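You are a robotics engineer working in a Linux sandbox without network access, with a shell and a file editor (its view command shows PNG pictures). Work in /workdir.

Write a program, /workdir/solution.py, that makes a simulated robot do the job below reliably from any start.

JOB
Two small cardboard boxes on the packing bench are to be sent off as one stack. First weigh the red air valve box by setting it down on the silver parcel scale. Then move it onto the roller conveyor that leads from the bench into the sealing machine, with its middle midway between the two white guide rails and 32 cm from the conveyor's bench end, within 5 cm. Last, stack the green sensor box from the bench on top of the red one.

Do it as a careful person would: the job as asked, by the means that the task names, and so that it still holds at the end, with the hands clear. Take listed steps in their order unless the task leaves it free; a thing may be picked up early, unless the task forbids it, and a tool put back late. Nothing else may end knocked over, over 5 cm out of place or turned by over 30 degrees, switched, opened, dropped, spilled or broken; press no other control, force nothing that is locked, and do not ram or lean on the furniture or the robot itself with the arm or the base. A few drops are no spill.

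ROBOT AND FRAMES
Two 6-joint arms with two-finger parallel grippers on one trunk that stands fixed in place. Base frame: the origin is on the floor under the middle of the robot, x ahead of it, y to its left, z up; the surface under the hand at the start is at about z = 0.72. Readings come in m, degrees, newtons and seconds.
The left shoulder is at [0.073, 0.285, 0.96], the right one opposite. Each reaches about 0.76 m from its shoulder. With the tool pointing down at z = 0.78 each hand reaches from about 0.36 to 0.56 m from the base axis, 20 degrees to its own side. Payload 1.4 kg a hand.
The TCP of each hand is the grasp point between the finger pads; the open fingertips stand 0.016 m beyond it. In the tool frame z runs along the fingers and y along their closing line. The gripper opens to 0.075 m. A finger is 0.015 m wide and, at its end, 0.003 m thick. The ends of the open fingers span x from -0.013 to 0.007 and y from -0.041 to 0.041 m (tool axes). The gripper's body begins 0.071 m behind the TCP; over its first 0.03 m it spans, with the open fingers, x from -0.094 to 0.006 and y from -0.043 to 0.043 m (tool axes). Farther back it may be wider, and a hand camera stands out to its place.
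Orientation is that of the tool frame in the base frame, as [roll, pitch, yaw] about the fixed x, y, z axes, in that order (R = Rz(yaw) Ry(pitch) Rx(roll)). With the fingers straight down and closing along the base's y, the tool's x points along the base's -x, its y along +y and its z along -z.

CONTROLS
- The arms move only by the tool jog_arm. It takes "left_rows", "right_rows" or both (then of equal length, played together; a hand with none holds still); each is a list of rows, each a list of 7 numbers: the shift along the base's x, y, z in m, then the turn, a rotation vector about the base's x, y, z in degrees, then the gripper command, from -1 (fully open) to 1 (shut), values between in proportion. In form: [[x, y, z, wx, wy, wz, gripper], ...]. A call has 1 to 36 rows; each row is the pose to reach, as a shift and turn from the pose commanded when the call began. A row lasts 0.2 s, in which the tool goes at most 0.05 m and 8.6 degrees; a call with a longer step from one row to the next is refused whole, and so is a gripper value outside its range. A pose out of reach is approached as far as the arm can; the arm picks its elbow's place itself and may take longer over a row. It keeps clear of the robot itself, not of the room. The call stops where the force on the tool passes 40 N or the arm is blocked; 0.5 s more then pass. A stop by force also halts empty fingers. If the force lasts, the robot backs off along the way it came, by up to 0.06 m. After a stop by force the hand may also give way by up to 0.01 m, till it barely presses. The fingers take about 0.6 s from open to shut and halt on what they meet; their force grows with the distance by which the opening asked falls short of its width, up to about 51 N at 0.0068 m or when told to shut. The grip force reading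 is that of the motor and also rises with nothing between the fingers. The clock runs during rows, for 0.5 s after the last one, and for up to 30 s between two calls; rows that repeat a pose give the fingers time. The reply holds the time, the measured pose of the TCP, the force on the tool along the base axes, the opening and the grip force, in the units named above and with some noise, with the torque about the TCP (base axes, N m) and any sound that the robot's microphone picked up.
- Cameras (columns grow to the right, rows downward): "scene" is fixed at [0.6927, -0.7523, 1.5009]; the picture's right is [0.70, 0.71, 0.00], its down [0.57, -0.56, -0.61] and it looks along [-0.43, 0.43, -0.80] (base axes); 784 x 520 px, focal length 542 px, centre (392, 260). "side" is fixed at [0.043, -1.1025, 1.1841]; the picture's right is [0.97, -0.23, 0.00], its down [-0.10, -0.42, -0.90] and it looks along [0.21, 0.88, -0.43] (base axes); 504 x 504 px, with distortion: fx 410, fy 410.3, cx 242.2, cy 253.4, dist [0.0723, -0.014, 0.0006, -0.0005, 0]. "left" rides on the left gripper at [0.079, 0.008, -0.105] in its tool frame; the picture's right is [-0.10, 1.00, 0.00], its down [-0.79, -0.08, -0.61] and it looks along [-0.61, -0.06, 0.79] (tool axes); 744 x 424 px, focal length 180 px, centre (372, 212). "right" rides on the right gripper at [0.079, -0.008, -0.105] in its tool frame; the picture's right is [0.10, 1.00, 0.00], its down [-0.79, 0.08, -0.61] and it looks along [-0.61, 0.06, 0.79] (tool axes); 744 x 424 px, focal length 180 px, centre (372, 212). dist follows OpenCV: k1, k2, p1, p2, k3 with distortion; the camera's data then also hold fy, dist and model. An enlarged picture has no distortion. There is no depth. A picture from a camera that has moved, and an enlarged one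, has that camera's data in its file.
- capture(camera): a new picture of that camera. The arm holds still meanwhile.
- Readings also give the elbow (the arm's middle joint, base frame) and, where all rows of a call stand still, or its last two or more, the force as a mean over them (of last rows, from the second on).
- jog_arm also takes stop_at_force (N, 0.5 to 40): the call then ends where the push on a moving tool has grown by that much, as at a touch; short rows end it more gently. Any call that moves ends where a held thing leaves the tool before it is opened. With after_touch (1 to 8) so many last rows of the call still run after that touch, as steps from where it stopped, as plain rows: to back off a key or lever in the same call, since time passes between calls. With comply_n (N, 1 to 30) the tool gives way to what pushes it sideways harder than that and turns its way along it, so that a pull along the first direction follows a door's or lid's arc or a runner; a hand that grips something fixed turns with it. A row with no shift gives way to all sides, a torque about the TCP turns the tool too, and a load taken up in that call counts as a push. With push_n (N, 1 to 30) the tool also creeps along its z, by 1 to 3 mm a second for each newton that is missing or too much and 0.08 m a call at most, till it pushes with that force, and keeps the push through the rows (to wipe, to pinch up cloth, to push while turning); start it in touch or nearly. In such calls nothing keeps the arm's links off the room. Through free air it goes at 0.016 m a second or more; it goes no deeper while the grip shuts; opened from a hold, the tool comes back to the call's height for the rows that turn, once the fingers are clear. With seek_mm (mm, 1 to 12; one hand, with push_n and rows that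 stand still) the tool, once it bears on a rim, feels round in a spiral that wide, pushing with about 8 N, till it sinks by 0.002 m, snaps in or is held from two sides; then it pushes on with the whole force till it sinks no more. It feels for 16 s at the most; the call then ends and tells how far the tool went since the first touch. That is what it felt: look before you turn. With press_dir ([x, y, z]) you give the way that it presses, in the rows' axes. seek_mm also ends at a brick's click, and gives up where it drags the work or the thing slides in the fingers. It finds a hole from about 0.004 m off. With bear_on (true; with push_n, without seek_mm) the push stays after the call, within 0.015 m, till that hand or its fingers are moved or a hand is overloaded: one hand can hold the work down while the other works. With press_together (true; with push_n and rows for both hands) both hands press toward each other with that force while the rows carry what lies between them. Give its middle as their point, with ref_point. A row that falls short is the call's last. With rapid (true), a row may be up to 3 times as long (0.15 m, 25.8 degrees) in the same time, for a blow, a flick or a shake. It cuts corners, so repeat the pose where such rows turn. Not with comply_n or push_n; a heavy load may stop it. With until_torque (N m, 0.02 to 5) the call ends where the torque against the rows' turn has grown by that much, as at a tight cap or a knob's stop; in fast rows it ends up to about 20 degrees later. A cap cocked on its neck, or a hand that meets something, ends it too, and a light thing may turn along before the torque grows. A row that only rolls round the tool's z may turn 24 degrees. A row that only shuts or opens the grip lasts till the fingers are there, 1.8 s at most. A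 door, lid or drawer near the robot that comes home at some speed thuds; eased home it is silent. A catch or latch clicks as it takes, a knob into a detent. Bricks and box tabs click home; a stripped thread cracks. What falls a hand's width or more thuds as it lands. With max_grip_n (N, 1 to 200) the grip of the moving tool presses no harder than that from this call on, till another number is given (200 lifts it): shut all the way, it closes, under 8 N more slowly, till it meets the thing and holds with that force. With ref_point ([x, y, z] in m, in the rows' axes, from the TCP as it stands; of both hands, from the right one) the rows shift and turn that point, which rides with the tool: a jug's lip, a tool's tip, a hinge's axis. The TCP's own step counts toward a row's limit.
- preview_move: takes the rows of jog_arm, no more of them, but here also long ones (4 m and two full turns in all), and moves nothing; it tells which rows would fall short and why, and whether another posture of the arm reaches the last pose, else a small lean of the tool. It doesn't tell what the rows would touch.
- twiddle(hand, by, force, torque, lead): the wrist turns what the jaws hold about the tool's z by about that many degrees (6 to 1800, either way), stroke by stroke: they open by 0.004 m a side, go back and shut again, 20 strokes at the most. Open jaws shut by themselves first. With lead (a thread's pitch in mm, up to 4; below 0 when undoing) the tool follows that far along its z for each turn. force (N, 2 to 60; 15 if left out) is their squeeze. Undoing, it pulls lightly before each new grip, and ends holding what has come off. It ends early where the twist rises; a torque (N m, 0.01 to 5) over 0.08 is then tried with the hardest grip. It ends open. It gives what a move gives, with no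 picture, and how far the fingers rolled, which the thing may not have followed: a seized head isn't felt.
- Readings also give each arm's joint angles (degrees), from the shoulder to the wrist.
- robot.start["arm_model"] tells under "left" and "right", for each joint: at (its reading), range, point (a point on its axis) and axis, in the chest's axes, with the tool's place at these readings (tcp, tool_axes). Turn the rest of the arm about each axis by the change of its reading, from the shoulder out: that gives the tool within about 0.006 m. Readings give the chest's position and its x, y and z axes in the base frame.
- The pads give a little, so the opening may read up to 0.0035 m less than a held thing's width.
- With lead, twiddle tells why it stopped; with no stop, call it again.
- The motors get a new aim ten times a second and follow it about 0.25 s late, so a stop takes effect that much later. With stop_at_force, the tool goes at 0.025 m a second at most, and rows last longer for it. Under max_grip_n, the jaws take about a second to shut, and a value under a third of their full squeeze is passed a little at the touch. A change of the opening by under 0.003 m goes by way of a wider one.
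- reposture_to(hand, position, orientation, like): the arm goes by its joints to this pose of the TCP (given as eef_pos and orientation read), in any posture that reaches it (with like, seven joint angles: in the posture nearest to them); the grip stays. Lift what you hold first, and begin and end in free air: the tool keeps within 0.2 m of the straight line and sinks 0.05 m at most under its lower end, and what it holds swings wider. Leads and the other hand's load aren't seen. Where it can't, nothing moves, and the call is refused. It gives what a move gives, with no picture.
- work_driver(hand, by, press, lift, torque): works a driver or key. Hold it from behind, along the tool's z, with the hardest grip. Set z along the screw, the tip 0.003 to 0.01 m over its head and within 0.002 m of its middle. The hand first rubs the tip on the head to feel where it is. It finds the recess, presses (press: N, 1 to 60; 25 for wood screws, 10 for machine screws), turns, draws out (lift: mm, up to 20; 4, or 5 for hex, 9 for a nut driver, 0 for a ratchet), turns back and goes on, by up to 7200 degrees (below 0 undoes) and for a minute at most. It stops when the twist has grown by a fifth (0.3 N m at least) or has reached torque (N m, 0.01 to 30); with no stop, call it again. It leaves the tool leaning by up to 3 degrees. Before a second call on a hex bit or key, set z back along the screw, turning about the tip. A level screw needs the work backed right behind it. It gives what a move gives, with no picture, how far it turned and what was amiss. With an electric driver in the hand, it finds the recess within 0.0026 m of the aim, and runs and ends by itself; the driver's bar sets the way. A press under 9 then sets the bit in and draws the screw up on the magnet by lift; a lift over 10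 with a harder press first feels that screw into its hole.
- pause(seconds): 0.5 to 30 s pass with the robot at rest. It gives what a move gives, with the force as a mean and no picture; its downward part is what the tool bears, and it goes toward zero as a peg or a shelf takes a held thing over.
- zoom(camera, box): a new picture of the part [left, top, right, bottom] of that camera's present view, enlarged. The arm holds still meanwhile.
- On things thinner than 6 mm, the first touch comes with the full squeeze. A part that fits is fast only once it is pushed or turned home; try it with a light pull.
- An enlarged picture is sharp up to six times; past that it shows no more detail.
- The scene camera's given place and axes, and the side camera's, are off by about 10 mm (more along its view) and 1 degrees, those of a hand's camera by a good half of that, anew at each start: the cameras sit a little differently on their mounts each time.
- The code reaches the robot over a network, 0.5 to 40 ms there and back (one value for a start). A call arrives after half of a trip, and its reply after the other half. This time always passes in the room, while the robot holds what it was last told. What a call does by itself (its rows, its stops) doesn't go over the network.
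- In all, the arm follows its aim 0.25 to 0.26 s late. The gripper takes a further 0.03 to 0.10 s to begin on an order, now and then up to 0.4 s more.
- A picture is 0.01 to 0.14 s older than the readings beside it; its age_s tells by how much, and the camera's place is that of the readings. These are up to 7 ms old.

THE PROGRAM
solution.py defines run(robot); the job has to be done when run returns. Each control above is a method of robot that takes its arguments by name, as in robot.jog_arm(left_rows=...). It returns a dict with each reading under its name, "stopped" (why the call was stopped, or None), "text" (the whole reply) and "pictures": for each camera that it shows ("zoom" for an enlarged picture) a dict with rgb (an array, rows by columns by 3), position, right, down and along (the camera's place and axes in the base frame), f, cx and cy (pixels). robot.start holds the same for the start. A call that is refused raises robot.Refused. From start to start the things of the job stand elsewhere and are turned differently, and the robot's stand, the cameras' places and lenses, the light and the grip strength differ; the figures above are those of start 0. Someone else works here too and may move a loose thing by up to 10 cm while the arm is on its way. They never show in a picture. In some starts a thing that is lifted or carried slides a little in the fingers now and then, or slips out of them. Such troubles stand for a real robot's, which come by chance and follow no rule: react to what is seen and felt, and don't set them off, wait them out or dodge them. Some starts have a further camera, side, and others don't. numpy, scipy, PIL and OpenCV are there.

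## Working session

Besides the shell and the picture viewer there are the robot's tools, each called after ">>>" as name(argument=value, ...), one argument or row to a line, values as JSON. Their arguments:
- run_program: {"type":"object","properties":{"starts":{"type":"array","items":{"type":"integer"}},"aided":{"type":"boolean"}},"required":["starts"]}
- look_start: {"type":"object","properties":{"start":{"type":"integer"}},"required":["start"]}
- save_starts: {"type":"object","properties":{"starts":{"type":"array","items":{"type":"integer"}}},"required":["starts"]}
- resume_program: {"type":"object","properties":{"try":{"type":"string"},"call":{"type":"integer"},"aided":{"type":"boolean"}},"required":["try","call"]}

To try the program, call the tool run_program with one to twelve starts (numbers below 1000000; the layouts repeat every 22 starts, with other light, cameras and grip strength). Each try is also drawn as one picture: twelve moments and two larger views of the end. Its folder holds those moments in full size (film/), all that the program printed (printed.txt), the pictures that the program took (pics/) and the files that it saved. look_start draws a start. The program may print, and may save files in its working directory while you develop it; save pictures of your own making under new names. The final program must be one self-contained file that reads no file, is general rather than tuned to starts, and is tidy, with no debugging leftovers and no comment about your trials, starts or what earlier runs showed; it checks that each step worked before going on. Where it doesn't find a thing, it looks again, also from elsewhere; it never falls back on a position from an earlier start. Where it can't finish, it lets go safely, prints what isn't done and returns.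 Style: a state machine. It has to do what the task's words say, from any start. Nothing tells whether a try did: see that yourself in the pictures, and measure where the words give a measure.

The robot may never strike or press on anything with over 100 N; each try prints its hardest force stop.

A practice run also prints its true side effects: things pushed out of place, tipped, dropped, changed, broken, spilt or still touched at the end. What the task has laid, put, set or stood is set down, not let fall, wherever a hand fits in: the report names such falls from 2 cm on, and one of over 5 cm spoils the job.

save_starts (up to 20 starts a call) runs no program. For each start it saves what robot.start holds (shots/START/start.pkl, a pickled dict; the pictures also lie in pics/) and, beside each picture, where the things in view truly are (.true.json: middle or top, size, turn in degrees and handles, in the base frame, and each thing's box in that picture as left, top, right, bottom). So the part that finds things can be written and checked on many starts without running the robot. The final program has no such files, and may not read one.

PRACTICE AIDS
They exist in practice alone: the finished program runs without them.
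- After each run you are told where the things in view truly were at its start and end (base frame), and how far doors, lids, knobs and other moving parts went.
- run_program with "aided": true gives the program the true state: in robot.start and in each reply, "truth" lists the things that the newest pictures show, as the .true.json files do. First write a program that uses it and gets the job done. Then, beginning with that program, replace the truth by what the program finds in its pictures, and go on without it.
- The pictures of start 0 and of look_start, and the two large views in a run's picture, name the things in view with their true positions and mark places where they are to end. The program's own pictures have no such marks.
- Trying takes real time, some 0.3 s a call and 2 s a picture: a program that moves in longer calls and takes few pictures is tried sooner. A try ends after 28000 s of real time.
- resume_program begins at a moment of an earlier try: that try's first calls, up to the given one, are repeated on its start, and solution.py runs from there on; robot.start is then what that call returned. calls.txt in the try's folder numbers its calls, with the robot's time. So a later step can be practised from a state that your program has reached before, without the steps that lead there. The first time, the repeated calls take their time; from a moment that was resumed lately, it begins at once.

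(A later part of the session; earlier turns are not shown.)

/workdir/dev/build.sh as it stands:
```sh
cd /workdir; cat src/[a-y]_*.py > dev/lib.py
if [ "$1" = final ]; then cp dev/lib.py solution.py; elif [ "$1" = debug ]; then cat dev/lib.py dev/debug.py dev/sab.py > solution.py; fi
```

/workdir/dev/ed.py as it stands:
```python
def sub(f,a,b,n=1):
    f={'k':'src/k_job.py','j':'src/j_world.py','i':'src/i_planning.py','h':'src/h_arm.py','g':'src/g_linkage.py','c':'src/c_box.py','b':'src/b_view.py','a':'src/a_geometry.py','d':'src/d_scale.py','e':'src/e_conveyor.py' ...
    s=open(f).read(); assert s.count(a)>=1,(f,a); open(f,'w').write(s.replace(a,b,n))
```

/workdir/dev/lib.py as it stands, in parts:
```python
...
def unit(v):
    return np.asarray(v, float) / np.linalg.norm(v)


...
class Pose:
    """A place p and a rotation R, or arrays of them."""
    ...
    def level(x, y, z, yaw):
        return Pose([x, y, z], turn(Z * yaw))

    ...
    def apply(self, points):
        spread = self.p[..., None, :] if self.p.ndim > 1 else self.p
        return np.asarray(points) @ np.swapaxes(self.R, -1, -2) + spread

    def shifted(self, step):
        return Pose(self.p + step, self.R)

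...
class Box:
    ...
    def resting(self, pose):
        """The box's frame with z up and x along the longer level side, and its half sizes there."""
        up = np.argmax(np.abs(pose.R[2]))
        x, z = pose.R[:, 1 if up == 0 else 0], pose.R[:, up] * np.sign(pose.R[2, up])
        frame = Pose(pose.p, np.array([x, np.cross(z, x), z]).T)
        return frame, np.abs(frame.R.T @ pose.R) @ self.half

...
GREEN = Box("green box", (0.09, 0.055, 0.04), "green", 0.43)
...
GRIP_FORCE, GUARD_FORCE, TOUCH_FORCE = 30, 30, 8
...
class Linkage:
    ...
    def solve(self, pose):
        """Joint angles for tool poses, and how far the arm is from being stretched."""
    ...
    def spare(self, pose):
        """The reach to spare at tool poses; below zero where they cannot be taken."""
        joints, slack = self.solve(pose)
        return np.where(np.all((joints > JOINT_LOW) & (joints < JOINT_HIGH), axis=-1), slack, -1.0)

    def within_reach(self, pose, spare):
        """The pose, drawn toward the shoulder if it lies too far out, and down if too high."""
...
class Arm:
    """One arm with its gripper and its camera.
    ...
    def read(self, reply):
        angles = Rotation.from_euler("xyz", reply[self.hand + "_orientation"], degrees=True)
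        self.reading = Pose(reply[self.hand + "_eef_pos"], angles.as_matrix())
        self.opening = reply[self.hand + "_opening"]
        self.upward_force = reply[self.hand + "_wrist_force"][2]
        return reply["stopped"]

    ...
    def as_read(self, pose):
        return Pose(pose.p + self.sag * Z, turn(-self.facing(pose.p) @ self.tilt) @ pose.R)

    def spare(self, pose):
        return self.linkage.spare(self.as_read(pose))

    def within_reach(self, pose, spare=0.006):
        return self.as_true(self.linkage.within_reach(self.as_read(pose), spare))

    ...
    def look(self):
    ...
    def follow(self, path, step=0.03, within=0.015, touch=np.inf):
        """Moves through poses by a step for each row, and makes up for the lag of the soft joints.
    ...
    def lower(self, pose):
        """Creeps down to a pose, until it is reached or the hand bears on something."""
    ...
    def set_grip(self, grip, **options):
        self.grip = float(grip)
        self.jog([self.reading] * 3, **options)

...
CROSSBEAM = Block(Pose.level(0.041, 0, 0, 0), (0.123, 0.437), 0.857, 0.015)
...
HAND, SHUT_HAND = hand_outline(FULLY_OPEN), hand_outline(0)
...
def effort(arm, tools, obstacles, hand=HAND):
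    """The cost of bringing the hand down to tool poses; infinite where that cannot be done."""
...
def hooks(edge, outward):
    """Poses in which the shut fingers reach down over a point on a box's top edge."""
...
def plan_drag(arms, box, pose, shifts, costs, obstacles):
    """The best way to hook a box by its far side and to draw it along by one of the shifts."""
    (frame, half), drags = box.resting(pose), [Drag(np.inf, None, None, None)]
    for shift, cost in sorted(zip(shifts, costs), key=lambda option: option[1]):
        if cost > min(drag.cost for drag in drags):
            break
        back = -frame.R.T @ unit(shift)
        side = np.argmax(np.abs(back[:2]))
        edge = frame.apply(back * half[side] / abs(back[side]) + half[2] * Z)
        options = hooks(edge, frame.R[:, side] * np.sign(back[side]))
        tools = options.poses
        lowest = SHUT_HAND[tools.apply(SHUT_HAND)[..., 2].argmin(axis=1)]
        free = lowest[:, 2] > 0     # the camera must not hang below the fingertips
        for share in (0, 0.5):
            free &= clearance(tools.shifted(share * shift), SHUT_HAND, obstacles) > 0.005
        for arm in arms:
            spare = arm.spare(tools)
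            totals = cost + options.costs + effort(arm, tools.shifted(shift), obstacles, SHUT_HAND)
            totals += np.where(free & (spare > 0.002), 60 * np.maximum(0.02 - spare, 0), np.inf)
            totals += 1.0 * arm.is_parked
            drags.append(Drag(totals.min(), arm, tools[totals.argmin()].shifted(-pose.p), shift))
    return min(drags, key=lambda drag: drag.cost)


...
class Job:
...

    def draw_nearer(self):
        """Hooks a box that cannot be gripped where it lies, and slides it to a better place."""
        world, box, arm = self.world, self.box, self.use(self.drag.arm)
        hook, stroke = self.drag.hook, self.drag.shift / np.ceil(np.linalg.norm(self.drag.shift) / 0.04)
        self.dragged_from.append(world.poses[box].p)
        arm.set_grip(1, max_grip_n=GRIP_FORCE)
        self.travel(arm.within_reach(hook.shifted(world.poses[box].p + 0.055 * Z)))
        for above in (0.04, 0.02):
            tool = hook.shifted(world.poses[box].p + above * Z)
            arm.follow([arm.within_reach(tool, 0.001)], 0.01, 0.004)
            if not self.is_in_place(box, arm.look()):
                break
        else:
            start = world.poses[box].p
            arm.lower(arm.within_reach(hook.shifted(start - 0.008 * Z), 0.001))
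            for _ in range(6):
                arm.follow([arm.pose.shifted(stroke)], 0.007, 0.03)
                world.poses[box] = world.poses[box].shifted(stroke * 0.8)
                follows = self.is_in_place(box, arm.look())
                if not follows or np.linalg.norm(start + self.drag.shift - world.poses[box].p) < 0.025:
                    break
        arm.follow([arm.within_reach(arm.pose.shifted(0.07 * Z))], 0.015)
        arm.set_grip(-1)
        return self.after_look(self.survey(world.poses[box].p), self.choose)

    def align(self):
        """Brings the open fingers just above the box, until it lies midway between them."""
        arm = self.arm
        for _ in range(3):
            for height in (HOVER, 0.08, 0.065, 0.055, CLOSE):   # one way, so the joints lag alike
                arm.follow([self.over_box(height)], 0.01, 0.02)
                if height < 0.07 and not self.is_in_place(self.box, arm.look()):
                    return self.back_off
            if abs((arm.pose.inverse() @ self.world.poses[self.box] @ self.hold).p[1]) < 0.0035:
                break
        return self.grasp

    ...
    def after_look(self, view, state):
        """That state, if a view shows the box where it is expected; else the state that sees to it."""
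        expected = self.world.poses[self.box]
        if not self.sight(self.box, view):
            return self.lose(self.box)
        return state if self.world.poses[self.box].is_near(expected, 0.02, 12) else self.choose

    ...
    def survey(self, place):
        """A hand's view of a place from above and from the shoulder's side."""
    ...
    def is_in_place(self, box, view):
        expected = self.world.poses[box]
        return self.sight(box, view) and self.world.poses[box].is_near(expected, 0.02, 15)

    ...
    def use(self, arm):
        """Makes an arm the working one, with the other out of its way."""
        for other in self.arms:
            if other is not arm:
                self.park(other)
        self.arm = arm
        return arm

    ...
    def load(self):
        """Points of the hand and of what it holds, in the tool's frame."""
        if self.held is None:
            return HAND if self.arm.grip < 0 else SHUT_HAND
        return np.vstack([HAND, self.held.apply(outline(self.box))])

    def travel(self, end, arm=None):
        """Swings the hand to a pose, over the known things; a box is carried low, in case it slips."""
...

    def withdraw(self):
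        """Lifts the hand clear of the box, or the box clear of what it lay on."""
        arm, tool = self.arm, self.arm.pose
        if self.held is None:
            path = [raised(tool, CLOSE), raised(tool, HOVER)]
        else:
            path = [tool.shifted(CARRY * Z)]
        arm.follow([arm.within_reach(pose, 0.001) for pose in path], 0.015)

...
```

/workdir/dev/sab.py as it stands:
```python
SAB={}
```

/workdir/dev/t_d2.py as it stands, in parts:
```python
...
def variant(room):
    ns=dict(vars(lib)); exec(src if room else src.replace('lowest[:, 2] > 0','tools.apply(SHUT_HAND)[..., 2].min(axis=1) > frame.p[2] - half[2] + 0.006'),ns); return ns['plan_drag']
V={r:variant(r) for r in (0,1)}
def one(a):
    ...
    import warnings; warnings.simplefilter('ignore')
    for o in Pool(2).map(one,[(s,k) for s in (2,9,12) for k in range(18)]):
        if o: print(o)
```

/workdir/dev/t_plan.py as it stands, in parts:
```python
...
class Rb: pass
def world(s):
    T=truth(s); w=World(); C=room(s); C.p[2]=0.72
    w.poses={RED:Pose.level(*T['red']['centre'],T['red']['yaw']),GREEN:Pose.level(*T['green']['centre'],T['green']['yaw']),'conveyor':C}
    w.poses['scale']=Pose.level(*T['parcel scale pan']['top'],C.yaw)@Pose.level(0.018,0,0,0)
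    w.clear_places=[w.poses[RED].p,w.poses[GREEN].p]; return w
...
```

```bash
cd /workdir && python - <<'EOF'
import sys; sys.path.insert(0,'dev')
from ed import sub
sub('i','''        free = lowest[:, 2] > 0     # the camera must not hang below the fingertips
''','''        free = lowest[:, 0] < 0.05      # the camera must not be the lowest part of the hand
''')
s=open('dev/t_d2.py').read().replace("'lowest[:, 2] > 0'","'lowest[:, 0] < 0.05'").replace("(2,9,12) for","(2,) for"); open('dev/t_d2.py','w').write(s)
EOF
sh dev/build.sh debug; python dev/t_d2.py 2>&1 | grep -v Warn | awk -F'|' '{a=$2;b=$3; gsub(/ /,"",a); gsub(/ /,"",b); if(a!=b || a=="none") print; else n++} END{print n" unchanged"}'
```

```text
 2 0 d0.669 pick  6.0 |  3.4 p60 s 180 h 7 z17        |  3.7 p50 s  90 h30 z23        
 2 2 d0.657 pick  inf |  2.9 p60 s 180 h10 z19        |  3.2 p50 s  90 h30 z23        
 2 4 d0.675 pick  inf |  3.8 p60 s-180 h10 z19        |  3.8 p55 s  90 h31 z24        
 2 7 d0.652 pick  inf |  2.7 p60 s-180 h10 z20        |  3.3 p50 s  90 h30 z23        
 2 9 d0.653 pick  inf |  3.0 p60 s-180 h10 z19        |  3.5 p45 s  90 h28 z22        
 2 11 d0.664 pick  3.3 |  3.5 p60 s-180 h 7 z17        |  3.7 p55 s -90 h31 z24        
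 2 12 d0.674 pick  5.3 |  3.3 p60 s 180 h 7 z17        |  3.6 p50 s  90 h30 z23        
10 unchanged
```

>>> run_program(
  starts=[1124,1131,1043,1068,1080,1102],
)

```text
start 1124: the program ran to its end; ended at 183 s after 133 calls; force stops 0; side effects: none; picture: runs/045_start1124/film.png
truly, at the start (base frame, m): parts pack middle [0.564, -0.245, 0.747], turned 109.0 degrees; parcel scale pan top [0.549, -0.5, 0.74], turned 90.0 degrees; infeed conveyor top [0.075, -0.537, 0.72], turned 90.0 degrees; parts pack middle [0.726, -0.233, 0.742], turned 56.0 degrees; measuring jug middle [0.5, 0.18, 0.794], turned 70.0 degrees; first infeed roller middle [0.358, -0.568, 0.698], turned to 0.0 degrees (shut 0.0, open 360.0); second infeed roller middle [0.297, -0.568, 0.698], turned to 0.0 degrees (shut 0.0, open 360.0); parcel scale middle [0.567, -0.5, 0.731], turned 90.0 degrees; third infeed roller middle [0.235, -0.568, 0.698], turned to 0.0 degrees (shut 0.0, open 360.0); fourth infeed roller middle [0.174, -0.568, 0.698], turned to 0.0 degrees (shut 0.0, open 360.0); parcel scale tare button middle [0.653, -0.445, 0.741], slid to -0.0 (shut 0.0, open 0.002); fifth infeed roller middle [0.112, -0.568, 0.698], turned to 0.0 degrees (shut 0.0, open 360.0); sixth infeed roller middle [0.051, -0.568, 0.698], turned to 0.0 degrees (shut 0.0, open 360.0)
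truly, at the end (base frame, m): parts pack middle [0.088, -0.536, 0.745], turned 180.0 degrees; parcel scale pan top [0.549, -0.5, 0.74], turned 90.0 degrees; infeed conveyor top [0.075, -0.537, 0.72], turned 90.0 degrees; parts pack middle [0.086, -0.533, 0.79], turned -1.0 degrees; pen pot middle [0.48, 0.59, 0.771], turned 90.0 degrees; measuring jug middle [0.5, 0.18, 0.794], turned 70.0 degrees; second infeed roller middle [0.297, -0.568, 0.698], turned to 0.0 degrees (shut 0.0, open 360.0); third infeed roller middle [0.235, -0.568, 0.698], turned to 0.0 degrees (shut 0.0, open 360.0); first infeed roller middle [0.358, -0.568, 0.698], turned to 0.0 degrees (shut 0.0, open 360.0); fourth infeed roller middle [0.174, -0.568, 0.698], turned to 0.0 degrees (shut 0.0, open 360.0); spray bottle trigger middle [0.646, 0.557, 0.947], turned to -0.0 degrees (shut 0.0, open 20.0); fifth infeed roller middle [0.112, -0.568, 0.698], turned to -0.1 degrees (shut 0.0, open 360.0); parcel scale middle [0.567, -0.5, 0.731], turned 90.0 degrees
truly, parts that move: first infeed roller turns from 0 (shut) to 360 (open) degrees: 0 at the start, 0 to 0 on the way, 0 at the end; second infeed roller turns from 0 (shut) to 360 (open) degrees: 0 at the start, 0 to 0 on the way, 0 at the end; third infeed roller turns from 0 (shut) to 360 (open) degrees: 0 at the start, 0 to 0 on the way, 0 at the end; fourth infeed roller turns from 0 (shut) to 360 (open) degrees: 0 at the start, 0 to 0 on the way, 0 at the end; parcel scale tare button slides from 0 (shut) to 2 (open) mm: -0 at the start, -0 to -0 on the way, -0 at the end; fifth infeed roller turns from 0 (shut) to 360 (open) degrees: 0 at the start, -0.1 to 0 on the way, -0.1 at the end; sixth infeed roller turns from 0 (shut)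 to 360 (open) degrees: 0 at the start, 0 to 0 on the way, -0 at the end; spray bottle trigger turns from 0 (shut) to 20 (open) degrees: -0 at the start, -0 to -0 on the way, -0 at the end
The red box is weighed.
draw_nearer: the arm fell short
Done: the red box is weighed and lies on the conveyor, with the green box on top.

start 1131: the program ran to its end; ended at 155 s after 131 calls; force stops 0; side effects: none; picture: runs/045_start1131/film.png
truly, at the start (base frame, m): parts pack middle [0.517, -0.263, 0.747], turned 75.0 degrees; parcel scale pan top [0.562, -0.444, 0.74], turned 90.0 degrees; infeed conveyor top [0.125, -0.537, 0.72], turned 90.0 degrees; parts pack middle [0.683, -0.16, 0.742], turned -100.0 degrees; second infeed roller middle [0.347, -0.568, 0.698], turned to 0.0 degrees (shut 0.0, open 360.0); third infeed roller middle [0.285, -0.568, 0.698], turned to 0.0 degrees (shut 0.0, open 360.0); first infeed roller middle [0.408, -0.568, 0.698], turned to 0.0 degrees (shut 0.0, open 360.0); parcel scale middle [0.58, -0.444, 0.731], turned 90.0 degrees; measuring jug middle [0.55, 0.18, 0.794], turned 70.0 degrees; fourth infeed roller middle [0.224, -0.568, 0.698], turned to 0.0 degrees (shut 0.0, open 360.0); fifth infeed roller middle [0.162, -0.568, 0.698], turned to 0.0 degrees (shut 0.0, open 360.0); parcel scale tare button middle [0.666, -0.389, 0.741], slid to -0.0 (shut 0.0, open 0.002); sixth infeed roller middle [0.101, -0.568, 0.698], turned to 0.0 degrees (shut 0.0, open 360.0)
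truly, at the end (base frame, m): parts pack middle [0.131, -0.537, 0.745], turned 1.0 degrees; parcel scale pan top [0.562, -0.444, 0.74], turned 90.0 degrees; infeed conveyor top [0.125, -0.537, 0.72], turned 90.0 degrees; parts pack middle [0.131, -0.539, 0.79], turned -180.0 degrees; third infeed roller middle [0.285, -0.568, 0.698], turned to 0.0 degrees (shut 0.0, open 360.0); fourth infeed roller middle [0.224, -0.568, 0.698], turned to 0.0 degrees (shut 0.0, open 360.0); pen pot middle [0.53, 0.59, 0.771], turned 90.0 degrees; second infeed roller middle [0.347, -0.568, 0.698], turned to 0.0 degrees (shut 0.0, open 360.0); fifth infeed roller middle [0.162, -0.568, 0.698], turned to -0.0 degrees (shut 0.0, open 360.0); first infeed roller middle [0.408, -0.568, 0.698], turned to 0.0 degrees (shut 0.0, open 360.0); parcel scale middle [0.58, -0.444, 0.731], turned 90.0 degrees; measuring jug middle [0.55, 0.18, 0.794], turned 70.0 degrees; sixth infeed roller middle [0.101, -0.568, 0.698], turned to 0.0 degrees (shut 0.0, open 360.0)
truly, parts that move: second infeed roller turns from 0 (shut) to 360 (open) degrees: 0 at the start, 0 to 0 on the way, 0 at the end; third infeed roller turns from 0 (shut) to 360 (open) degrees: 0 at the start, 0 to 0 on the way, 0 at the end; first infeed roller turns from 0 (shut) to 360 (open) degrees: 0 at the start, 0 to 0 on the way, 0 at the end; fourth infeed roller turns from 0 (shut) to 360 (open) degrees: 0 at the start, 0 to 0 on the way, 0 at the end; fifth infeed roller turns from 0 (shut) to 360 (open) degrees: 0 at the start, 0 to 0 on the way, -0 at the end; parcel scale tare button slides from 0 (shut) to 2 (open) mm: -0 at the start, -0 to -0 on the way, -0 at the end; sixth infeed roller turns from 0 (shut) to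 360 (open) degrees: 0 at the start, 0 to 0 on the way, 0 at the end; seventh infeed roller turns from 0 (shut) to 360 (open) degrees: 0 at the start, 0 to 0 on the way, 0 at the end
The red box is weighed.
Done: the red box is weighed and lies on the conveyor, with the green box on top.

start 1043: the program ran to its end; ended at 183 s after 158 calls; force stops 0; side effects: none; picture: runs/045_start1043/film.png
truly, at the start (base frame, m): parts pack middle [0.517, -0.263, 0.747], turned 75.0 degrees; parcel scale pan top [0.562, -0.444, 0.74], turned 90.0 degrees; infeed conveyor top [0.125, -0.537, 0.72], turned 90.0 degrees; parts pack middle [0.683, -0.16, 0.742], turned -100.0 degrees; third infeed roller middle [0.285, -0.568, 0.698], turned to 0.0 degrees (shut 0.0, open 360.0); second infeed roller middle [0.347, -0.568, 0.698], turned to 0.0 degrees (shut 0.0, open 360.0); measuring jug middle [0.55, 0.18, 0.794], turned 70.0 degrees; fourth infeed roller middle [0.224, -0.568, 0.698], turned to 0.0 degrees (shut 0.0, open 360.0); first infeed roller middle [0.408, -0.568, 0.698], turned to 0.0 degrees (shut 0.0, open 360.0); fifth infeed roller middle [0.162, -0.568, 0.698], turned to 0.0 degrees (shut 0.0, open 360.0); parcel scale middle [0.58, -0.444, 0.731], turned 90.0 degrees; sixth infeed roller middle [0.101, -0.568, 0.698], turned to 0.0 degrees (shut 0.0, open 360.0); parcel scale tare button middle [0.666, -0.389, 0.741], slid to -0.0 (shut 0.0, open 0.002); seventh infeed roller middle [0.039, -0.568, 0.698], turned to 0.0 degrees (shut 0.0, open 360.0)
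truly, at the end (base frame, m): parts pack middle [0.13, -0.533, 0.745], turned 0.0 degrees; parcel scale pan top [0.562, -0.444, 0.74], turned 90.0 degrees; infeed conveyor top [0.125, -0.537, 0.72], turned 90.0 degrees; parts pack middle [0.131, -0.537, 0.79], turned 180.0 degrees; third infeed roller middle [0.285, -0.568, 0.698], turned to 0.0 degrees (shut 0.0, open 360.0); fourth infeed roller middle [0.224, -0.568, 0.698], turned to 0.0 degrees (shut 0.0, open 360.0); pen pot middle [0.53, 0.59, 0.771], turned 90.0 degrees; second infeed roller middle [0.347, -0.568, 0.698], turned to 0.0 degrees (shut 0.0, open 360.0); fifth infeed roller middle [0.162, -0.568, 0.698], turned to -0.0 degrees (shut 0.0, open 360.0); first infeed roller middle [0.408, -0.568, 0.698], turned to 0.0 degrees (shut 0.0, open 360.0); parcel scale middle [0.58, -0.444, 0.731], turned 90.0 degrees; measuring jug middle [0.55, 0.18, 0.794], turned 70.0 degrees; sixth infeed roller middle [0.101, -0.568, 0.698], turned to -0.0 degrees (shut 0.0, open 360.0)
truly, parts that move: third infeed roller turns from 0 (shut) to 360 (open) degrees: 0 at the start, 0 to 0 on the way, 0 at the end; second infeed roller turns from 0 (shut) to 360 (open) degrees: 0 at the start, 0 to 0 on the way, 0 at the end; fourth infeed roller turns from 0 (shut) to 360 (open) degrees: 0 at the start, 0 to 0 on the way, 0 at the end; first infeed roller turns from 0 (shut) to 360 (open) degrees: 0 at the start, 0 to 0 on the way, 0 at the end; fifth infeed roller turns from 0 (shut) to 360 (open) degrees: 0 at the start, 0 to 0 on the way, -0 at the end; sixth infeed roller turns from 0 (shut) to 360 (open) degrees: 0 at the start, 0 to 0 on the way, -0 at the end; parcel scale tare button slides from 0 (shut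) to 2 (open) mm: -0 at the start, -0 to -0 on the way, -0 at the end; seventh infeed roller turns from 0 (shut) to 360 (open) degrees: 0 at the start, 0 to 0 on the way, 0 at the end
The red box is weighed.
Done: the red box is weighed and lies on the conveyor, with the green box on top.

start 1068: the program ran to its end; ended at 171 s after 138 calls; force stops 0; side effects: none; picture: runs/045_start1068/film.png
truly, at the start (base frame, m): parts pack middle [0.485, -0.245, 0.747], turned 114.0 degrees; parcel scale pan top [0.562, -0.482, 0.74], turned 90.0 degrees; infeed conveyor top [0.125, -0.586, 0.72], turned 90.0 degrees; parts pack middle [0.683, -0.16, 0.742], turned -72.0 degrees; measuring jug middle [0.55, 0.13, 0.794], turned 70.0 degrees; third infeed roller middle [0.285, -0.618, 0.698], turned to 0.0 degrees (shut 0.0, open 360.0); fourth infeed roller middle [0.224, -0.618, 0.698], turned to 0.0 degrees (shut 0.0, open 360.0); second infeed roller middle [0.347, -0.618, 0.698], turned to 0.0 degrees (shut 0.0, open 360.0); fifth infeed roller middle [0.162, -0.618, 0.698], turned to 0.0 degrees (shut 0.0, open 360.0); first infeed roller middle [0.408, -0.618, 0.698], turned to 0.0 degrees (shut 0.0, open 360.0); sixth infeed roller middle [0.101, -0.618, 0.698], turned to 0.0 degrees (shut 0.0, open 360.0); parcel scale middle [0.58, -0.482, 0.731], turned 90.0 degrees; seventh infeed roller middle [0.04, -0.618, 0.698], turned to 0.0 degrees (shut 0.0, open 360.0)
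truly, at the end (base frame, m): parts pack middle [0.131, -0.58, 0.745], turned -179.0 degrees; parcel scale pan top [0.562, -0.482, 0.74], turned 90.0 degrees; infeed conveyor top [0.125, -0.586, 0.72], turned 90.0 degrees; parts pack middle [0.142, -0.579, 0.79], turned -178.0 degrees; pen pot middle [0.53, 0.54, 0.771], turned 90.0 degrees; third infeed roller middle [0.285, -0.618, 0.698], turned to 0.0 degrees (shut 0.0, open 360.0); parcel scale middle [0.58, -0.482, 0.731], turned 90.0 degrees; fourth infeed roller middle [0.224, -0.618, 0.698], turned to 0.0 degrees (shut 0.0, open 360.0); second infeed roller middle [0.347, -0.618, 0.698], turned to 0.0 degrees (shut 0.0, open 360.0)
truly, parts that move: third infeed roller turns from 0 (shut) to 360 (open) degrees: 0 at the start, 0 to 0 on the way, 0 at the end; fourth infeed roller turns from 0 (shut) to 360 (open) degrees: 0 at the start, 0 to 0 on the way, 0 at the end; second infeed roller turns from 0 (shut) to 360 (open) degrees: 0 at the start, 0 to 0 on the way, 0 at the end; fifth infeed roller turns from 0 (shut) to 360 (open) degrees: 0 at the start, 0 to 0 on the way, -0 at the end; first infeed roller turns from 0 (shut) to 360 (open) degrees: 0 at the start, 0 to 0 on the way, 0 at the end; sixth infeed roller turns from 0 (shut) to 360 (open) degrees: 0 at the start, 0 to 0 on the way, 0 at the end; seventh infeed roller turns from 0 (shut) to 360 (open) degrees: 0 at the start, 0 to 0 on the way, 0 at the end; eighth infeed roller turns from 0 (shut) to 360 (open) degrees: 0 at the start, 0 to 0 on the way, 0 at the end
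The red box is weighed.
Done: the red box is weighed and lies on the conveyor, with the green box on top.

start 1080: the program ran to its end; ended at 180 s after 158 calls; force stops 0; side effects: none; picture: runs/045_start1080/film.png
truly, at the start (base frame, m): parts pack middle [0.564, -0.245, 0.747], turned 109.0 degrees; parcel scale pan top [0.549, -0.5, 0.74], turned 90.0 degrees; infeed conveyor top [0.075, -0.536, 0.72], turned 90.0 degrees; parts pack middle [0.726, -0.233, 0.742], turned 56.0 degrees; measuring jug middle [0.5, 0.18, 0.794], turned 70.0 degrees; third infeed roller middle [0.235, -0.568, 0.698], turned to 0.0 degrees (shut 0.0, open 360.0); fourth infeed roller middle [0.174, -0.568, 0.698], turned to 0.0 degrees (shut 0.0, open 360.0); second infeed roller middle [0.297, -0.568, 0.698], turned to 0.0 degrees (shut 0.0, open 360.0); fifth infeed roller middle [0.112, -0.568, 0.698], turned to 0.0 degrees (shut 0.0, open 360.0); first infeed roller middle [0.358, -0.568, 0.698], turned to 0.0 degrees (shut 0.0, open 360.0); sixth infeed roller middle [0.051, -0.568, 0.698], turned to 0.0 degrees (shut 0.0, open 360.0)
truly, at the end (base frame, m): parts pack middle [0.081, -0.533, 0.745], turned -180.0 degrees; parcel scale pan top [0.549, -0.5, 0.74], turned 90.0 degrees; infeed conveyor top [0.075, -0.536, 0.72], turned 90.0 degrees; parts pack middle [0.079, -0.53, 0.79], turned -1.0 degrees; pen pot middle [0.48, 0.59, 0.771], turned 90.0 degrees; measuring jug middle [0.5, 0.18, 0.794], turned 70.0 degrees; second infeed roller middle [0.297, -0.568, 0.698], turned to 0.0 degrees (shut 0.0, open 360.0); third infeed roller middle [0.235, -0.568, 0.698], turned to 0.0 degrees (shut 0.0, open 360.0); first infeed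 roller middle [0.358, -0.568, 0.698], turned to 0.0 degrees (shut 0.0, open 360.0); fourth infeed roller middle [0.174, -0.568, 0.698], turned to 0.0 degrees (shut 0.0, open 360.0); spray bottle trigger middle [0.645, 0.558, 0.947], turned to -0.0 degrees (shut 0.0, open 20.0); fifth infeed roller middle [0.112, -0.568, 0.698], turned to -0.1 degrees (shut 0.0, open 360.0); parcel scale middle [0.567, -0.5, 0.731], turned 90.0 degrees
truly, parts that move: third infeed roller turns from 0 (shut) to 360 (open) degrees: 0 at the start, 0 to 0 on the way, 0 at the end; fourth infeed roller turns from 0 (shut) to 360 (open) degrees: 0 at the start, 0 to 0 on the way, 0 at the end; second infeed roller turns from 0 (shut) to 360 (open) degrees: 0 at the start, 0 to 0 on the way, 0 at the end; fifth infeed roller turns from 0 (shut) to 360 (open) degrees: 0 at the start, -0.1 to 0 on the way, -0.1 at the end; first infeed roller turns from 0 (shut) to 360 (open) degrees: 0 at the start, 0 to 0 on the way, 0 at the end; sixth infeed roller turns from 0 (shut) to 360 (open) degrees: 0 at the start, 0 to 0 on the way, -0 at the end; spray bottle trigger turns from 0 (shut) to 20 (open) degrees: -0 at the start, -0 to -0 on the way, -0 at the end; seventh infeed roller turns from 0 (shut) to 360 (open) degrees: 0 at the start, 0 to 0 on the way, 0 at the end
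The red box is weighed.
Done: the red box is weighed and lies on the conveyor, with the green box on top.

start 1102: the program ran to its end; ended at 191 s after 156 calls; force stops 0; side effects: none; picture: runs/045_start1102/film.png
truly, at the start (base frame, m): parts pack middle [0.564, -0.245, 0.747], turned 109.0 degrees; parcel scale pan top [0.549, -0.5, 0.74], turned 90.0 degrees; infeed conveyor top [0.075, -0.537, 0.72], turned 90.0 degrees; parts pack middle [0.726, -0.233, 0.742], turned 56.0 degrees; measuring jug middle [0.5, 0.18, 0.794], turned 70.0 degrees; second infeed roller middle [0.297, -0.568, 0.698], turned to 0.0 degrees (shut 0.0, open 360.0); first infeed roller middle [0.358, -0.568, 0.698], turned to 0.0 degrees (shut 0.0, open 360.0); third infeed roller middle [0.235, -0.568, 0.698], turned to 0.0 degrees (shut 0.0, open 360.0); fourth infeed roller middle [0.174, -0.568, 0.698], turned to 0.0 degrees (shut 0.0, open 360.0); parcel scale middle [0.567, -0.5, 0.731], turned 90.0 degrees; fifth infeed roller middle [0.112, -0.568, 0.698], turned to 0.0 degrees (shut 0.0, open 360.0)
truly, at the end (base frame, m): parts pack middle [0.087, -0.54, 0.745], turned 179.0 degrees; parcel scale pan top [0.549, -0.5, 0.74], turned 90.0 degrees; infeed conveyor top [0.075, -0.537, 0.72], turned 90.0 degrees; parts pack middle [0.084, -0.54, 0.79], turned -3.0 degrees; pen pot middle [0.48, 0.59, 0.771], turned 90.0 degrees; measuring jug middle [0.5, 0.18, 0.794], turned 70.0 degrees; second infeed roller middle [0.297, -0.568, 0.698], turned to 0.0 degrees (shut 0.0, open 360.0); third infeed roller middle [0.235, -0.568, 0.698], turned to 0.0 degrees (shut 0.0, open 360.0); first infeed roller middle [0.358, -0.568, 0.698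], turned to 0.0 degrees (shut 0.0, open 360.0); fourth infeed roller middle [0.174, -0.568, 0.698], turned to 0.0 degrees (shut 0.0, open 360.0); spray bottle trigger middle [0.646, 0.557, 0.947], turned to -0.0 degrees (shut 0.0, open 20.0); fifth infeed roller middle [0.112, -0.568, 0.698], turned to -0.1 degrees (shut 0.0, open 360.0); parcel scale middle [0.567, -0.5, 0.731], turned 90.0 degrees
truly, parts that move: second infeed roller turns from 0 (shut) to 360 (open) degrees: 0 at the start, 0 to 0 on the way, 0 at the end; first infeed roller turns from 0 (shut) to 360 (open) degrees: 0 at the start, 0 to 0 on the way, 0 at the end; third infeed roller turns from 0 (shut) to 360 (open) degrees: 0 at the start, 0 to 0 on the way, 0 at the end; fourth infeed roller turns from 0 (shut) to 360 (open) degrees: 0 at the start, 0 to 0 on the way, 0 at the end; fifth infeed roller turns from 0 (shut) to 360 (open) degrees: 0 at the start, -0.1 to 0 on the way, -0.1 at the end; spray bottle trigger turns from 0 (shut) to 20 (open) degrees: -0 at the start, -0 to -0 on the way, -0 at the end; sixth infeed roller turns from 0 (shut) to 360 (open) degrees: 0 at the start, 0 to 0 on the way, -0 at the end; seventh infeed roller turns from 0 (shut) to 360 (open) degrees: 0 at the start, 0 to 0 on the way, 0 at the end
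The red box is weighed.
Done: the red box is weighed and lies on the conveyor, with the green box on top.
```

```bash
cd /workdir && awk '/approach -> draw_nearer/{p=1} p' runs/045_start1124/debug.txt | grep -v " look " | sed 's/  */ /g' | cut -c1-170 | head -26; for d in runs/045*/debug.txt; do echo $d | cut -d/ -f2; awk '/approach -> draw_nearer/{p=1; print "  ",$0} /^draw_nearer ->|^recover/{p=0} p&&/ jog /{ sub(/.* jog [rl] /,""); gsub(/[][]/," "); printf " %s:z%d/F%d,%d", $1,$5,$7,$9} p==0&&q==1{print ""} {q=p}' $d | sed 's/  */ /g' | cut -c1-300; done
```

```text
approach -> draw_nearer drag 4.7 [-136.2 32.3 0. ] [ 34.8 -15.6 22.9] [166.7 50. 90. ]
 #77 jog r 3 p [ 659.8 -224.1 899.9] F [ 0.9 -0.2 -0.1] o 0.0 43.4 
 #78 jog r 16 p [ 762.8 -246.8 808.9] F [-2.1 0.7 2.8] o 0.0 43.8 
 #79 jog r 3 p [ 763.1 -249.6 794.4] F [-0.3 -0.2 1.8] o 0.0 44.0 
 #80 jog r 1 p [ 760.6 -250.1 787.5] F [ 3.2 1.1 -1.1] o 0.0 43.7 
 sight True green [ 734.5 -235.5 742. ] y56 l0 q [95.9 95.9] tilt [ 1.3 -3.2 0. ] sag -12.8
 #82 jog r 2 p [ 765.3 -252.9 766.9] F [-4.5 -0.1 1.7] o 0.0 44.0 
 #83 jog r 1 p [ 770.9 -252.5 774.5] F [ 5.5 0.3 -0.4] o 0.0 43.7 
 sight True green [ 736.1 -234.7 742. ] y56 l0 q [97.4 97.4] tilt [ 1.3 -3.3 0. ] sag -12.7
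 #85 jog r 8 p [ 770.4 -251.4 749.9] F [-0.8 0. 2.7] o 0.0 43.7 
 #86 jog r 2 p [ 763.5 -251.9 725.3] F [2.8 0.5 0.1] o 0.0 43.9 
 #87 jog r 5 p [ 766.3 -246.8 791.6] F [ 2. -0.6 3.4] o 0.0 43.9 
 #89 jog r 3 p [ 760.6 -253.6 778.1] F [ 3.4 -1.4 2.6] o 74.5 0.1 
 #90 jog r 12 p [ 593.8 -205.3 821. ] F [ 6.6 1.2 -3.9] o 74.8 0.1 
 #91 jog r 2 p [ 615.5 -210.4 864.5] F [ 3.3 1.8 -4.3] o 74.8 0.0 
recover -> choose 
choose -> approach 
 #92 jog r 14 p [ 653.6 -242.8 889.7] F [-3.1 0.5 -0.1] o 74.8 0.1 
 sight False green [ 736.1 -234.7 742. ] y56 l0 q [0. 0.] tilt [ 1.3 -3.3 0. ] sag -12.7
approach -> look_again 
 #94 jog r 1 p [ 657.4 -244.3 884.5] F [8.5 0.3 0.9] o 74.8 0.0 
look_again -> search red b [ 100.7 -522.4 745. ] y-180 l0 none scale [ 554. -498.6 740. ] y1 l0 conve [ 87.9 -525.2 720. ] y1 l0 
 near green 0.57 [ 593.5 -213.2 725.4]
 near green 0.47 [ 591.5 -210.1 719.7]
 find green box scene 0.47
 near green 0.89 [ 595.7 -170.1 742.2]
045_start1043
 approach -> draw_nearer drag 3.5 [-137.6 -25.7 0. ] [38.1 3.8 17.6] [ 170.6 50. -180. ]
 3:z898/F-4,0 7:z813/F-13,2 2:z802/F7,0 1:z794/F5,0 1:z786/F-9,0 1:z801/F-10,0 2:z794/F3,0 1:z782/F-8,1 7:z762/F6,0 2:z760/F0,1 5:z760/F12,0 5:z760/F6,0 6:z760/F6,0 6:z760/F8,0 5:z802/F0,-2 1:z828/F-2,-2 3:z829/F0,-2 8:z910/F1,1 1:z896/F-8,-1
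045_start1068
 approach -> draw_nearer drag 3.3 [-133.2 -43.2 0. ] [35.2 11.4 17.6] [-162. 50. 180.]
 3:z904/F-2,0 5:z822/F1,3 2:z796/F-4,0 1:z803/F8,0 2:z793/F-2,1 8:z768/F-8,3 2:z768/F-5,3 5:z768/F10,-1 5:z768/F7,0 5:z768/F3,0 5:z768/F4,0 5:z811/F1,-4 1:z834/F-2,-2 3:z836/F0,-2 8:z915/F0,0
045_start1080
 approach -> draw_nearer drag 3.8 [-136.1 32.7 0. ] [ 34. -15.6 23.9] [166.5 55. 90. ]
 3:z867/F2,0 15:z821/F-6,3 3:z792/F-12,3 1:z798/F-6,0 3:z772/F-8,2 7:z750/F-8,3 6:z750/F2,0 6:z751/F8,-3 6:z750/F5,-1 6:z750/F4,0 5:z806/F4,-2 1:z812/F0,-2 3:z813/F0,0 17:z893/F4,1 1:z865/F4,1
045_start1102
 approach -> draw_nearer drag 3.8 [-136.7 30.4 0. ] [ 34.3 -15. 23.9] [167.5 55. 90. ]
 3:z873/F-1,0 15:z818/F-7,2 3:z801/F6,0 1:z795/F-13,4 3:z766/F-8,3 1:z770/F-2,1 7:z749/F-8,2 5:z750/F12,-4 5:z749/F10,-3 5:z749/F4,0 5:z749/F5,-2 5:z806/F3,-2 1:z814/F2,-2 3:z814/F1,-2 17:z889/F-8,0
045_start1124
 approach -> draw_nearer drag 4.7 [-136.2 32.3 0. ] [ 34.8 -15.6 22.9] [166.7 50. 90. ]
 3:z899/F0,0 16:z808/F-2,2 3:z794/F0,1 1:z787/F3,-1 2:z766/F-4,1 1:z774/F5,0 8:z749/F0,2 2:z725/F2,0 5:z791/F2,3 3:z778/F3,2 12:z821/F6,-3 2:z864/F3,-4
045_start1131
 approach -> draw_nearer drag 3.6 [-137.4 -26.7 0. ] [38.2 0.1 16.6] [-169. 50. 180.]
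 3:z894/F-2,0 5:z820/F0,2 3:z798/F-4,1 2:z775/F-2,0 1:z777/F9,-1 1:z777/F-1,0 7:z763/F-4,2 3:z759/F-8,2 2:z759/F7,2 5:z759/F13,-1 5:z758/F9,-1 5:z758/F7,-1 5:z758/F6,-1 5:z803/F0,-3 1:z825/F-1,-3 3:z826/F0,-1 8:z905/F1,0 1:z891/F4,2
```

```bash
cd /workdir && cat > solution.py <<'EOF'
import numpy as np
def run(robot):
    def show(tag, r): print(tag, np.round(np.array(r['right_eef_pos'])*1000), r['right_orientation'], r['right_joint angles'], [str(k)[:40]+':'+str(v)[:150] for k,v in r.items() if 'reach' in k or 'short' in k])
    show('start', robot.start)
    print(robot.start.get('text','')[:300])
    for i in range(3):
        show('in', robot.jog_arm(right_rows=[[-0.007*k,0.0016*k,0,0,0,0,1] for k in range(1,6)]))
EOF
```

```text
(no output)
```

>>> resume_program(
  try="runs/045_start1124",
  call=86,
)

```text
start 1124: the program ran to its end; ended at 122 s after 3 calls; force stops 0; side effects: pack is still touched; picture: runs/046_start1124/film.png
truly, at the start (base frame, m): parts pack middle [0.564, -0.245, 0.747], turned 109.0 degrees; parcel scale pan top [0.549, -0.5, 0.74], turned 90.0 degrees; infeed conveyor top [0.075, -0.537, 0.72], turned 90.0 degrees; parts pack middle [0.726, -0.233, 0.742], turned 56.0 degrees; measuring jug middle [0.5, 0.18, 0.794], turned 70.0 degrees; first infeed roller middle [0.358, -0.568, 0.698], turned to 0.0 degrees (shut 0.0, open 360.0); second infeed roller middle [0.297, -0.568, 0.698], turned to 0.0 degrees (shut 0.0, open 360.0); parcel scale middle [0.567, -0.5, 0.731], turned 90.0 degrees; third infeed roller middle [0.235, -0.568, 0.698], turned to 0.0 degrees (shut 0.0, open 360.0); fourth infeed roller middle [0.174, -0.568, 0.698], turned to 0.0 degrees (shut 0.0, open 360.0); parcel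 scale tare button middle [0.653, -0.445, 0.741], slid to -0.0 (shut 0.0, open 0.002); fifth infeed roller middle [0.112, -0.568, 0.698], turned to 0.0 degrees (shut 0.0, open 360.0); sixth infeed roller middle [0.051, -0.568, 0.698], turned to 0.0 degrees (shut 0.0, open 360.0)
truly, at the end (base frame, m): parts pack middle [0.087, -0.536, 0.745], turned 180.0 degrees; parcel scale pan top [0.549, -0.5, 0.74], turned 90.0 degrees; infeed conveyor top [0.075, -0.537, 0.72], turned 90.0 degrees; parts pack middle [0.636, -0.215, 0.742], turned 56.0 degrees; parcel scale tare button middle [0.653, -0.445, 0.741], slid to -0.0 (shut 0.0, open 0.002); parcel scale middle [0.567, -0.5, 0.731], turned 90.0 degrees; sealed parcel middle [0.8, -0.53, 0.772], turned 93.0 degrees; plain side flap of box a-twelve middle [0.86, -0.125, 1.025], turned to -5.0 degrees (shut 90.0, open -10.0); cardboard box middle [1.023, -0.125, 0.835], turned -180.0 degrees; pen pot middle [0.48, 0.59, 0.771], turned 90.0 degrees; measuring jug middle [0.5, 0.18, 0.794], turned 70.0 degrees; spray bottle trigger middle [0.646, 0.557, 0.947], turned to -0.0 degrees (shut 0.0, open 20.0)
truly, parts that move: first infeed roller turns from 0 (shut) to 360 (open) degrees: 0 at the start, 0 to 0 on the way, 0 at the end; second infeed roller turns from 0 (shut) to 360 (open) degrees: 0 at the start, 0 to 0 on the way, 0 at the end; third infeed roller turns from 0 (shut) to 360 (open) degrees: 0 at the start, 0 to 0 on the way, 0 at the end; fourth infeed roller turns from 0 (shut) to 360 (open) degrees: 0 at the start, 0 to 0 on the way, 0 at the end; parcel scale tare button slides from 0 (shut) to 2 (open) mm: -0 at the start, -0 to -0 on the way, -0 at the end; fifth infeed roller turns from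 0 (shut) to 360 (open) degrees: 0 at the start, 0 to 0 on the way, -0 at the end; sixth infeed roller turns from 0 (shut) to 360 (open) degrees: 0 at the start, 0 to 0 on the way, -0 at the end; spray bottle trigger turns from 0 (shut) to 20 (open) degrees: -0 at the start, -0 to -0 on the way, -0 at the end
start [ 764. -252.  725.] [134.9, 3.1, 76.7] [3.8, 92.2, 0.0, 23.2, 21.2, 104.2, 100.1] []
clock: 117.2
left_eef_pos: [0.2502, 0.4105, 0.9899]
left_orientation: [179.8, -0.3, -150.1]
left_wrist_force: [0.0, 0.8, -0.6]
left_torque: [0.03, 0.05, 0.01]
left_opening: 0.0751
left_grip_force: 0.0
left_joint angles: [-30.0, -1.5, 0.0, 103.9, 77.9, 90.2, -0.1]
left_elbow: [0.0708, 0.307, 1.224]
r
in [ 764. -247.  789.] [124.0, -1.2, 75.4] [4.5, 73.7, 0.0, 56.1, -4.3, 105.0, 101.9] []
in [ 721. -241.  764.] [127.0, -0.2, 74.8] [5.6, 67.4, 0.0, 73.0, -11.5, 106.4, 103.0] []
in [ 678. -232.  748.] [129.9, 1.1, 75.5] [7.0, 62.4, 0.0, 86.0, -16.2, 107.0, 103.3] []
```

```bash
cd /workdir && grep -B3 "approach -> draw_nearer" runs/045_start1124/debug.txt | sed 's/  */ /g' | cut -c1-150; cat > dev/t_d3.py <<'EOF'
import sys; sys.path.insert(0,'dev')
from t_plan import *
import warnings; warnings.simplefilter('ignore')
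r=Rb(); r.start=load(2); arm=Arm(r,'right',0); arm.tilt=np.array([1.3,-3.2,0]); arm.sag=-0.0128
pose=Pose.level(0.735,-0.235,0.742,56); shift=np.array([-0.136,0.032,0])
frame,half=GREEN.resting(pose); back=-frame.R.T@unit(shift); side=np.argmax(np.abs(back[:2]))
edge=frame.apply(back*half[side]/abs(back[side])+half[2]*Z); o=hooks(edge,frame.R[:,side]*np.sign(back[side]))
ways=list(itertools.product(range(-40, 41, 20), (0, 20, 35, 45, 50, 55, 60, 65), (0, -90, 90),(0.018, 0.012, 0.006)))
J,slack=arm.linkage.solve(arm.as_read(o.poses)); sp=arm.spare(o.poses); low=SHUT_HAND[o.poses.apply(SHUT_HAND)[...,2].argmin(axis=1)][:,0]<0.05
e=effort(arm,o.poses.shifted(shift),[CROSSBEAM],SHUT_HAND)
tot=o.costs+60*np.maximum(0.02-slack,0)
for i in np.argsort(tot):
    if slack[i]>0.001 and low[i] and ways[i][0]==20 and tot[i]<3.6: print(ways[i],'slack %.1f spare %.1f cost %.2f end %.1f'%(slack[i]*1000,sp[i]*1000,tot[i],e[i]),np.round(J[i]))
print(r.start['arm_model']['right']['range'])
EOF
python dev/t_d3.py
```

```text
 #76 look 22 r fq0.96
 near green 0.99 [ 717.9 -233.6 715.4]
 sight True green [ 726.3 -234.2 742. ] y57 l0 q [92.7 99.3] tilt [ 0.2 -2.6 0. ] sag -16.2
approach -> draw_nearer drag 4.7 [-136.2 32.3 0. ] [ 34.8 -15.6 22.9] [166.7 50. 90. ]
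(20, 60, 90, 0.018) slack 27.3 spare 27.3 cost 1.60 end 0.0 [  4.  80.  51.  -7. 107.  98.]
(20, 55, 90, 0.018) slack 16.9 spare 16.9 cost 1.69 end 0.0 [  4.  82.  43.   4. 106. 100.]
(20, 65, 90, 0.018) slack 35.3 spare 35.3 cost 1.70 end 0.0 [  5.  80.  56. -17. 107.  97.]
(20, 55, 90, 0.012) slack 21.8 spare 21.8 cost 2.22 end 0.0 [  5.  80.  47.   2. 106. 100.]
(20, 60, 90, 0.012) slack 32.2 spare 32.2 cost 2.32 end 0.0 [  5.  79.  54.  -9. 107.  99.]
(20, 50, 90, 0.018) slack 4.3 spare 4.3 cost 2.34 end 0.0 [  4.  87.  29.  18. 105. 101.]
(20, 65, 90, 0.012) slack 40.1 spare 40.1 cost 2.42 end 0.0 [  5.  79.  59. -19. 108.  97.]
(20, 50, 90, 0.012) slack 9.2 spare 9.2 cost 2.77 end 0.0 [  4.  84.  35.  15. 105. 101.]
(20, 55, 90, 0.006) slack 26.7 spare 26.7 cost 2.94 end 0.0 [  5.  78.  51.   1. 106. 100.]
(20, 60, 90, 0.006) slack 37.1 spare 37.1 cost 3.04 end 0.0 [  5.  77.  57. -10. 107.  99.]
(20, 65, 90, 0.006) slack 44.9 spare 44.9 cost 3.14 end 0.0 [  5.  77.  62. -20. 108.  97.]
(20, 50, 90, 0.006) slack 14.1 spare 14.1 cost 3.20 end 0.0 [  5.  81.  41.  13. 105. 101.]
(20, 65, -90, 0.012) slack 4.8 spare 4.8 cost 3.33 end 0.0 [ 13.  93.  29.  -1. 115. -78.]
[[-148.0, 173.0], [-88.0, 118.0], [0.0, 0.0], [2.0, 175.0], [-88.0, 88.0], [2.0, 178.0], [-118.0, 118.0]]
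```

```bash
cd /workdir && python - <<'EOF'
import sys; sys.path.insert(0,'dev')
from ed import sub
sub('i','60 * np.maximum(0.02 - spare, 0), np.inf)','60 * np.maximum(0.03 - spare, 0), np.inf)')
s=open('src/k_job.py').read()
a=s.index('    def draw_nearer(self):'); b=s.index('    def align(self):')
s=s[:a]+'''    def draw_nearer(self):
        """Slides a box that cannot be gripped where it lies to a better place."""
        arm, place = self.use(self.drag.arm), self.world.poses[self.box].p
        self.dragged_from.append(place)
        arm.set_grip(1, max_grip_n=GRIP_FORCE)
        self.travel(arm.within_reach(self.drag.hook.shifted(place + 0.055 * Z)))
        try:
            self.hook_and_pull()
        except Blocked as trouble:      # the fingers have to come off the box before they open
            print(f"draw_nearer: {trouble}")
        arm.follow([arm.within_reach(arm.pose.shifted(0.07 * Z))], 0.015)
        arm.set_grip(-1)
        return self.after_look(self.survey(self.world.poses[self.box].p), self.choose)

'''+s[b:]
s=s.replace('''    def withdraw(self):
''','''    def hook_and_pull(self):
        """Lowers the shut fingers behind the box and pulls, for as long as it is seen to follow."""
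        poses, box, arm = self.world.poses, self.box, self.arm
        hook, shift = self.drag.hook, self.drag.shift
        for above in (0.04, 0.02):
            arm.follow([arm.within_reach(hook.shifted(poses[box].p + above * Z), 0.001)], 0.01, 0.004)
            if not self.is_in_place(box, arm.look()):
                return
        end, stroke = poses[box].p + shift, shift / np.ceil(np.linalg.norm(shift) / 0.04)
        arm.lower(arm.within_reach(hook.shifted(poses[box].p - 0.008 * Z), 0.001))
        for _ in range(6):
            arm.follow([arm.pose.shifted(stroke)], 0.007, 0.03)
            poses[box] = poses[box].shifted(stroke * 0.8)
            if not self.is_in_place(box, arm.look()) or np.linalg.norm(end - poses[box].p) < 0.025:
                return

    def withdraw(self):
''')
open('src/k_job.py','w').write(s)
EOF
sh dev/build.sh debug; awk 'length>104' dev/lib.py; python -c "import ast;ast.parse(open('solution.py').read())"; sed -i 's/(2,) for k in range(18)/(2,9,12,14) for k in range(4)/; s/for r in (0,1)/for r in (1,)/' dev/t_d2.py; python dev/t_d2.py 2>&1 | grep -v Warn
```

```text
 2 0 d0.669 pick  6.0 |  3.8 p55 s  90 h31 z24        
 2 1 d0.709 pick  inf |  4.8 p65 s  90 h31 z25        
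 2 2 d0.657 pick  inf |  3.3 p55 s  90 h32 z24        
 2 3 d0.691 pick  4.8 |  4.4 p60 s  90 h32 z23        
 9 0 d0.639 pick  inf |  3.0 p45 s  90 h28 z22        
 9 1 d0.664 pick  4.9 |  3.6 p50 s  90 h30 z23        
 9 2 d0.624 pick  inf |  2.4 p50 s 180 h23 z18        
 9 3 d0.613 pick  inf |  2.8 p50 s-180 h22 z17        
12 0 d0.639 pick  inf |  3.0 p45 s -90 h28 z22        
12 1 d0.629 pick  inf |  2.8 p50 s 180 h23 z18        
12 3 d0.606 pick  inf |  2.4 p50 s 180 h23 z18        
14 0 d0.589 pick  inf |  2.2 p45 s 180 h20 z16        
14 1 d0.606 pick  3.6 |  2.4 p50 s-180 h23 z18        
```

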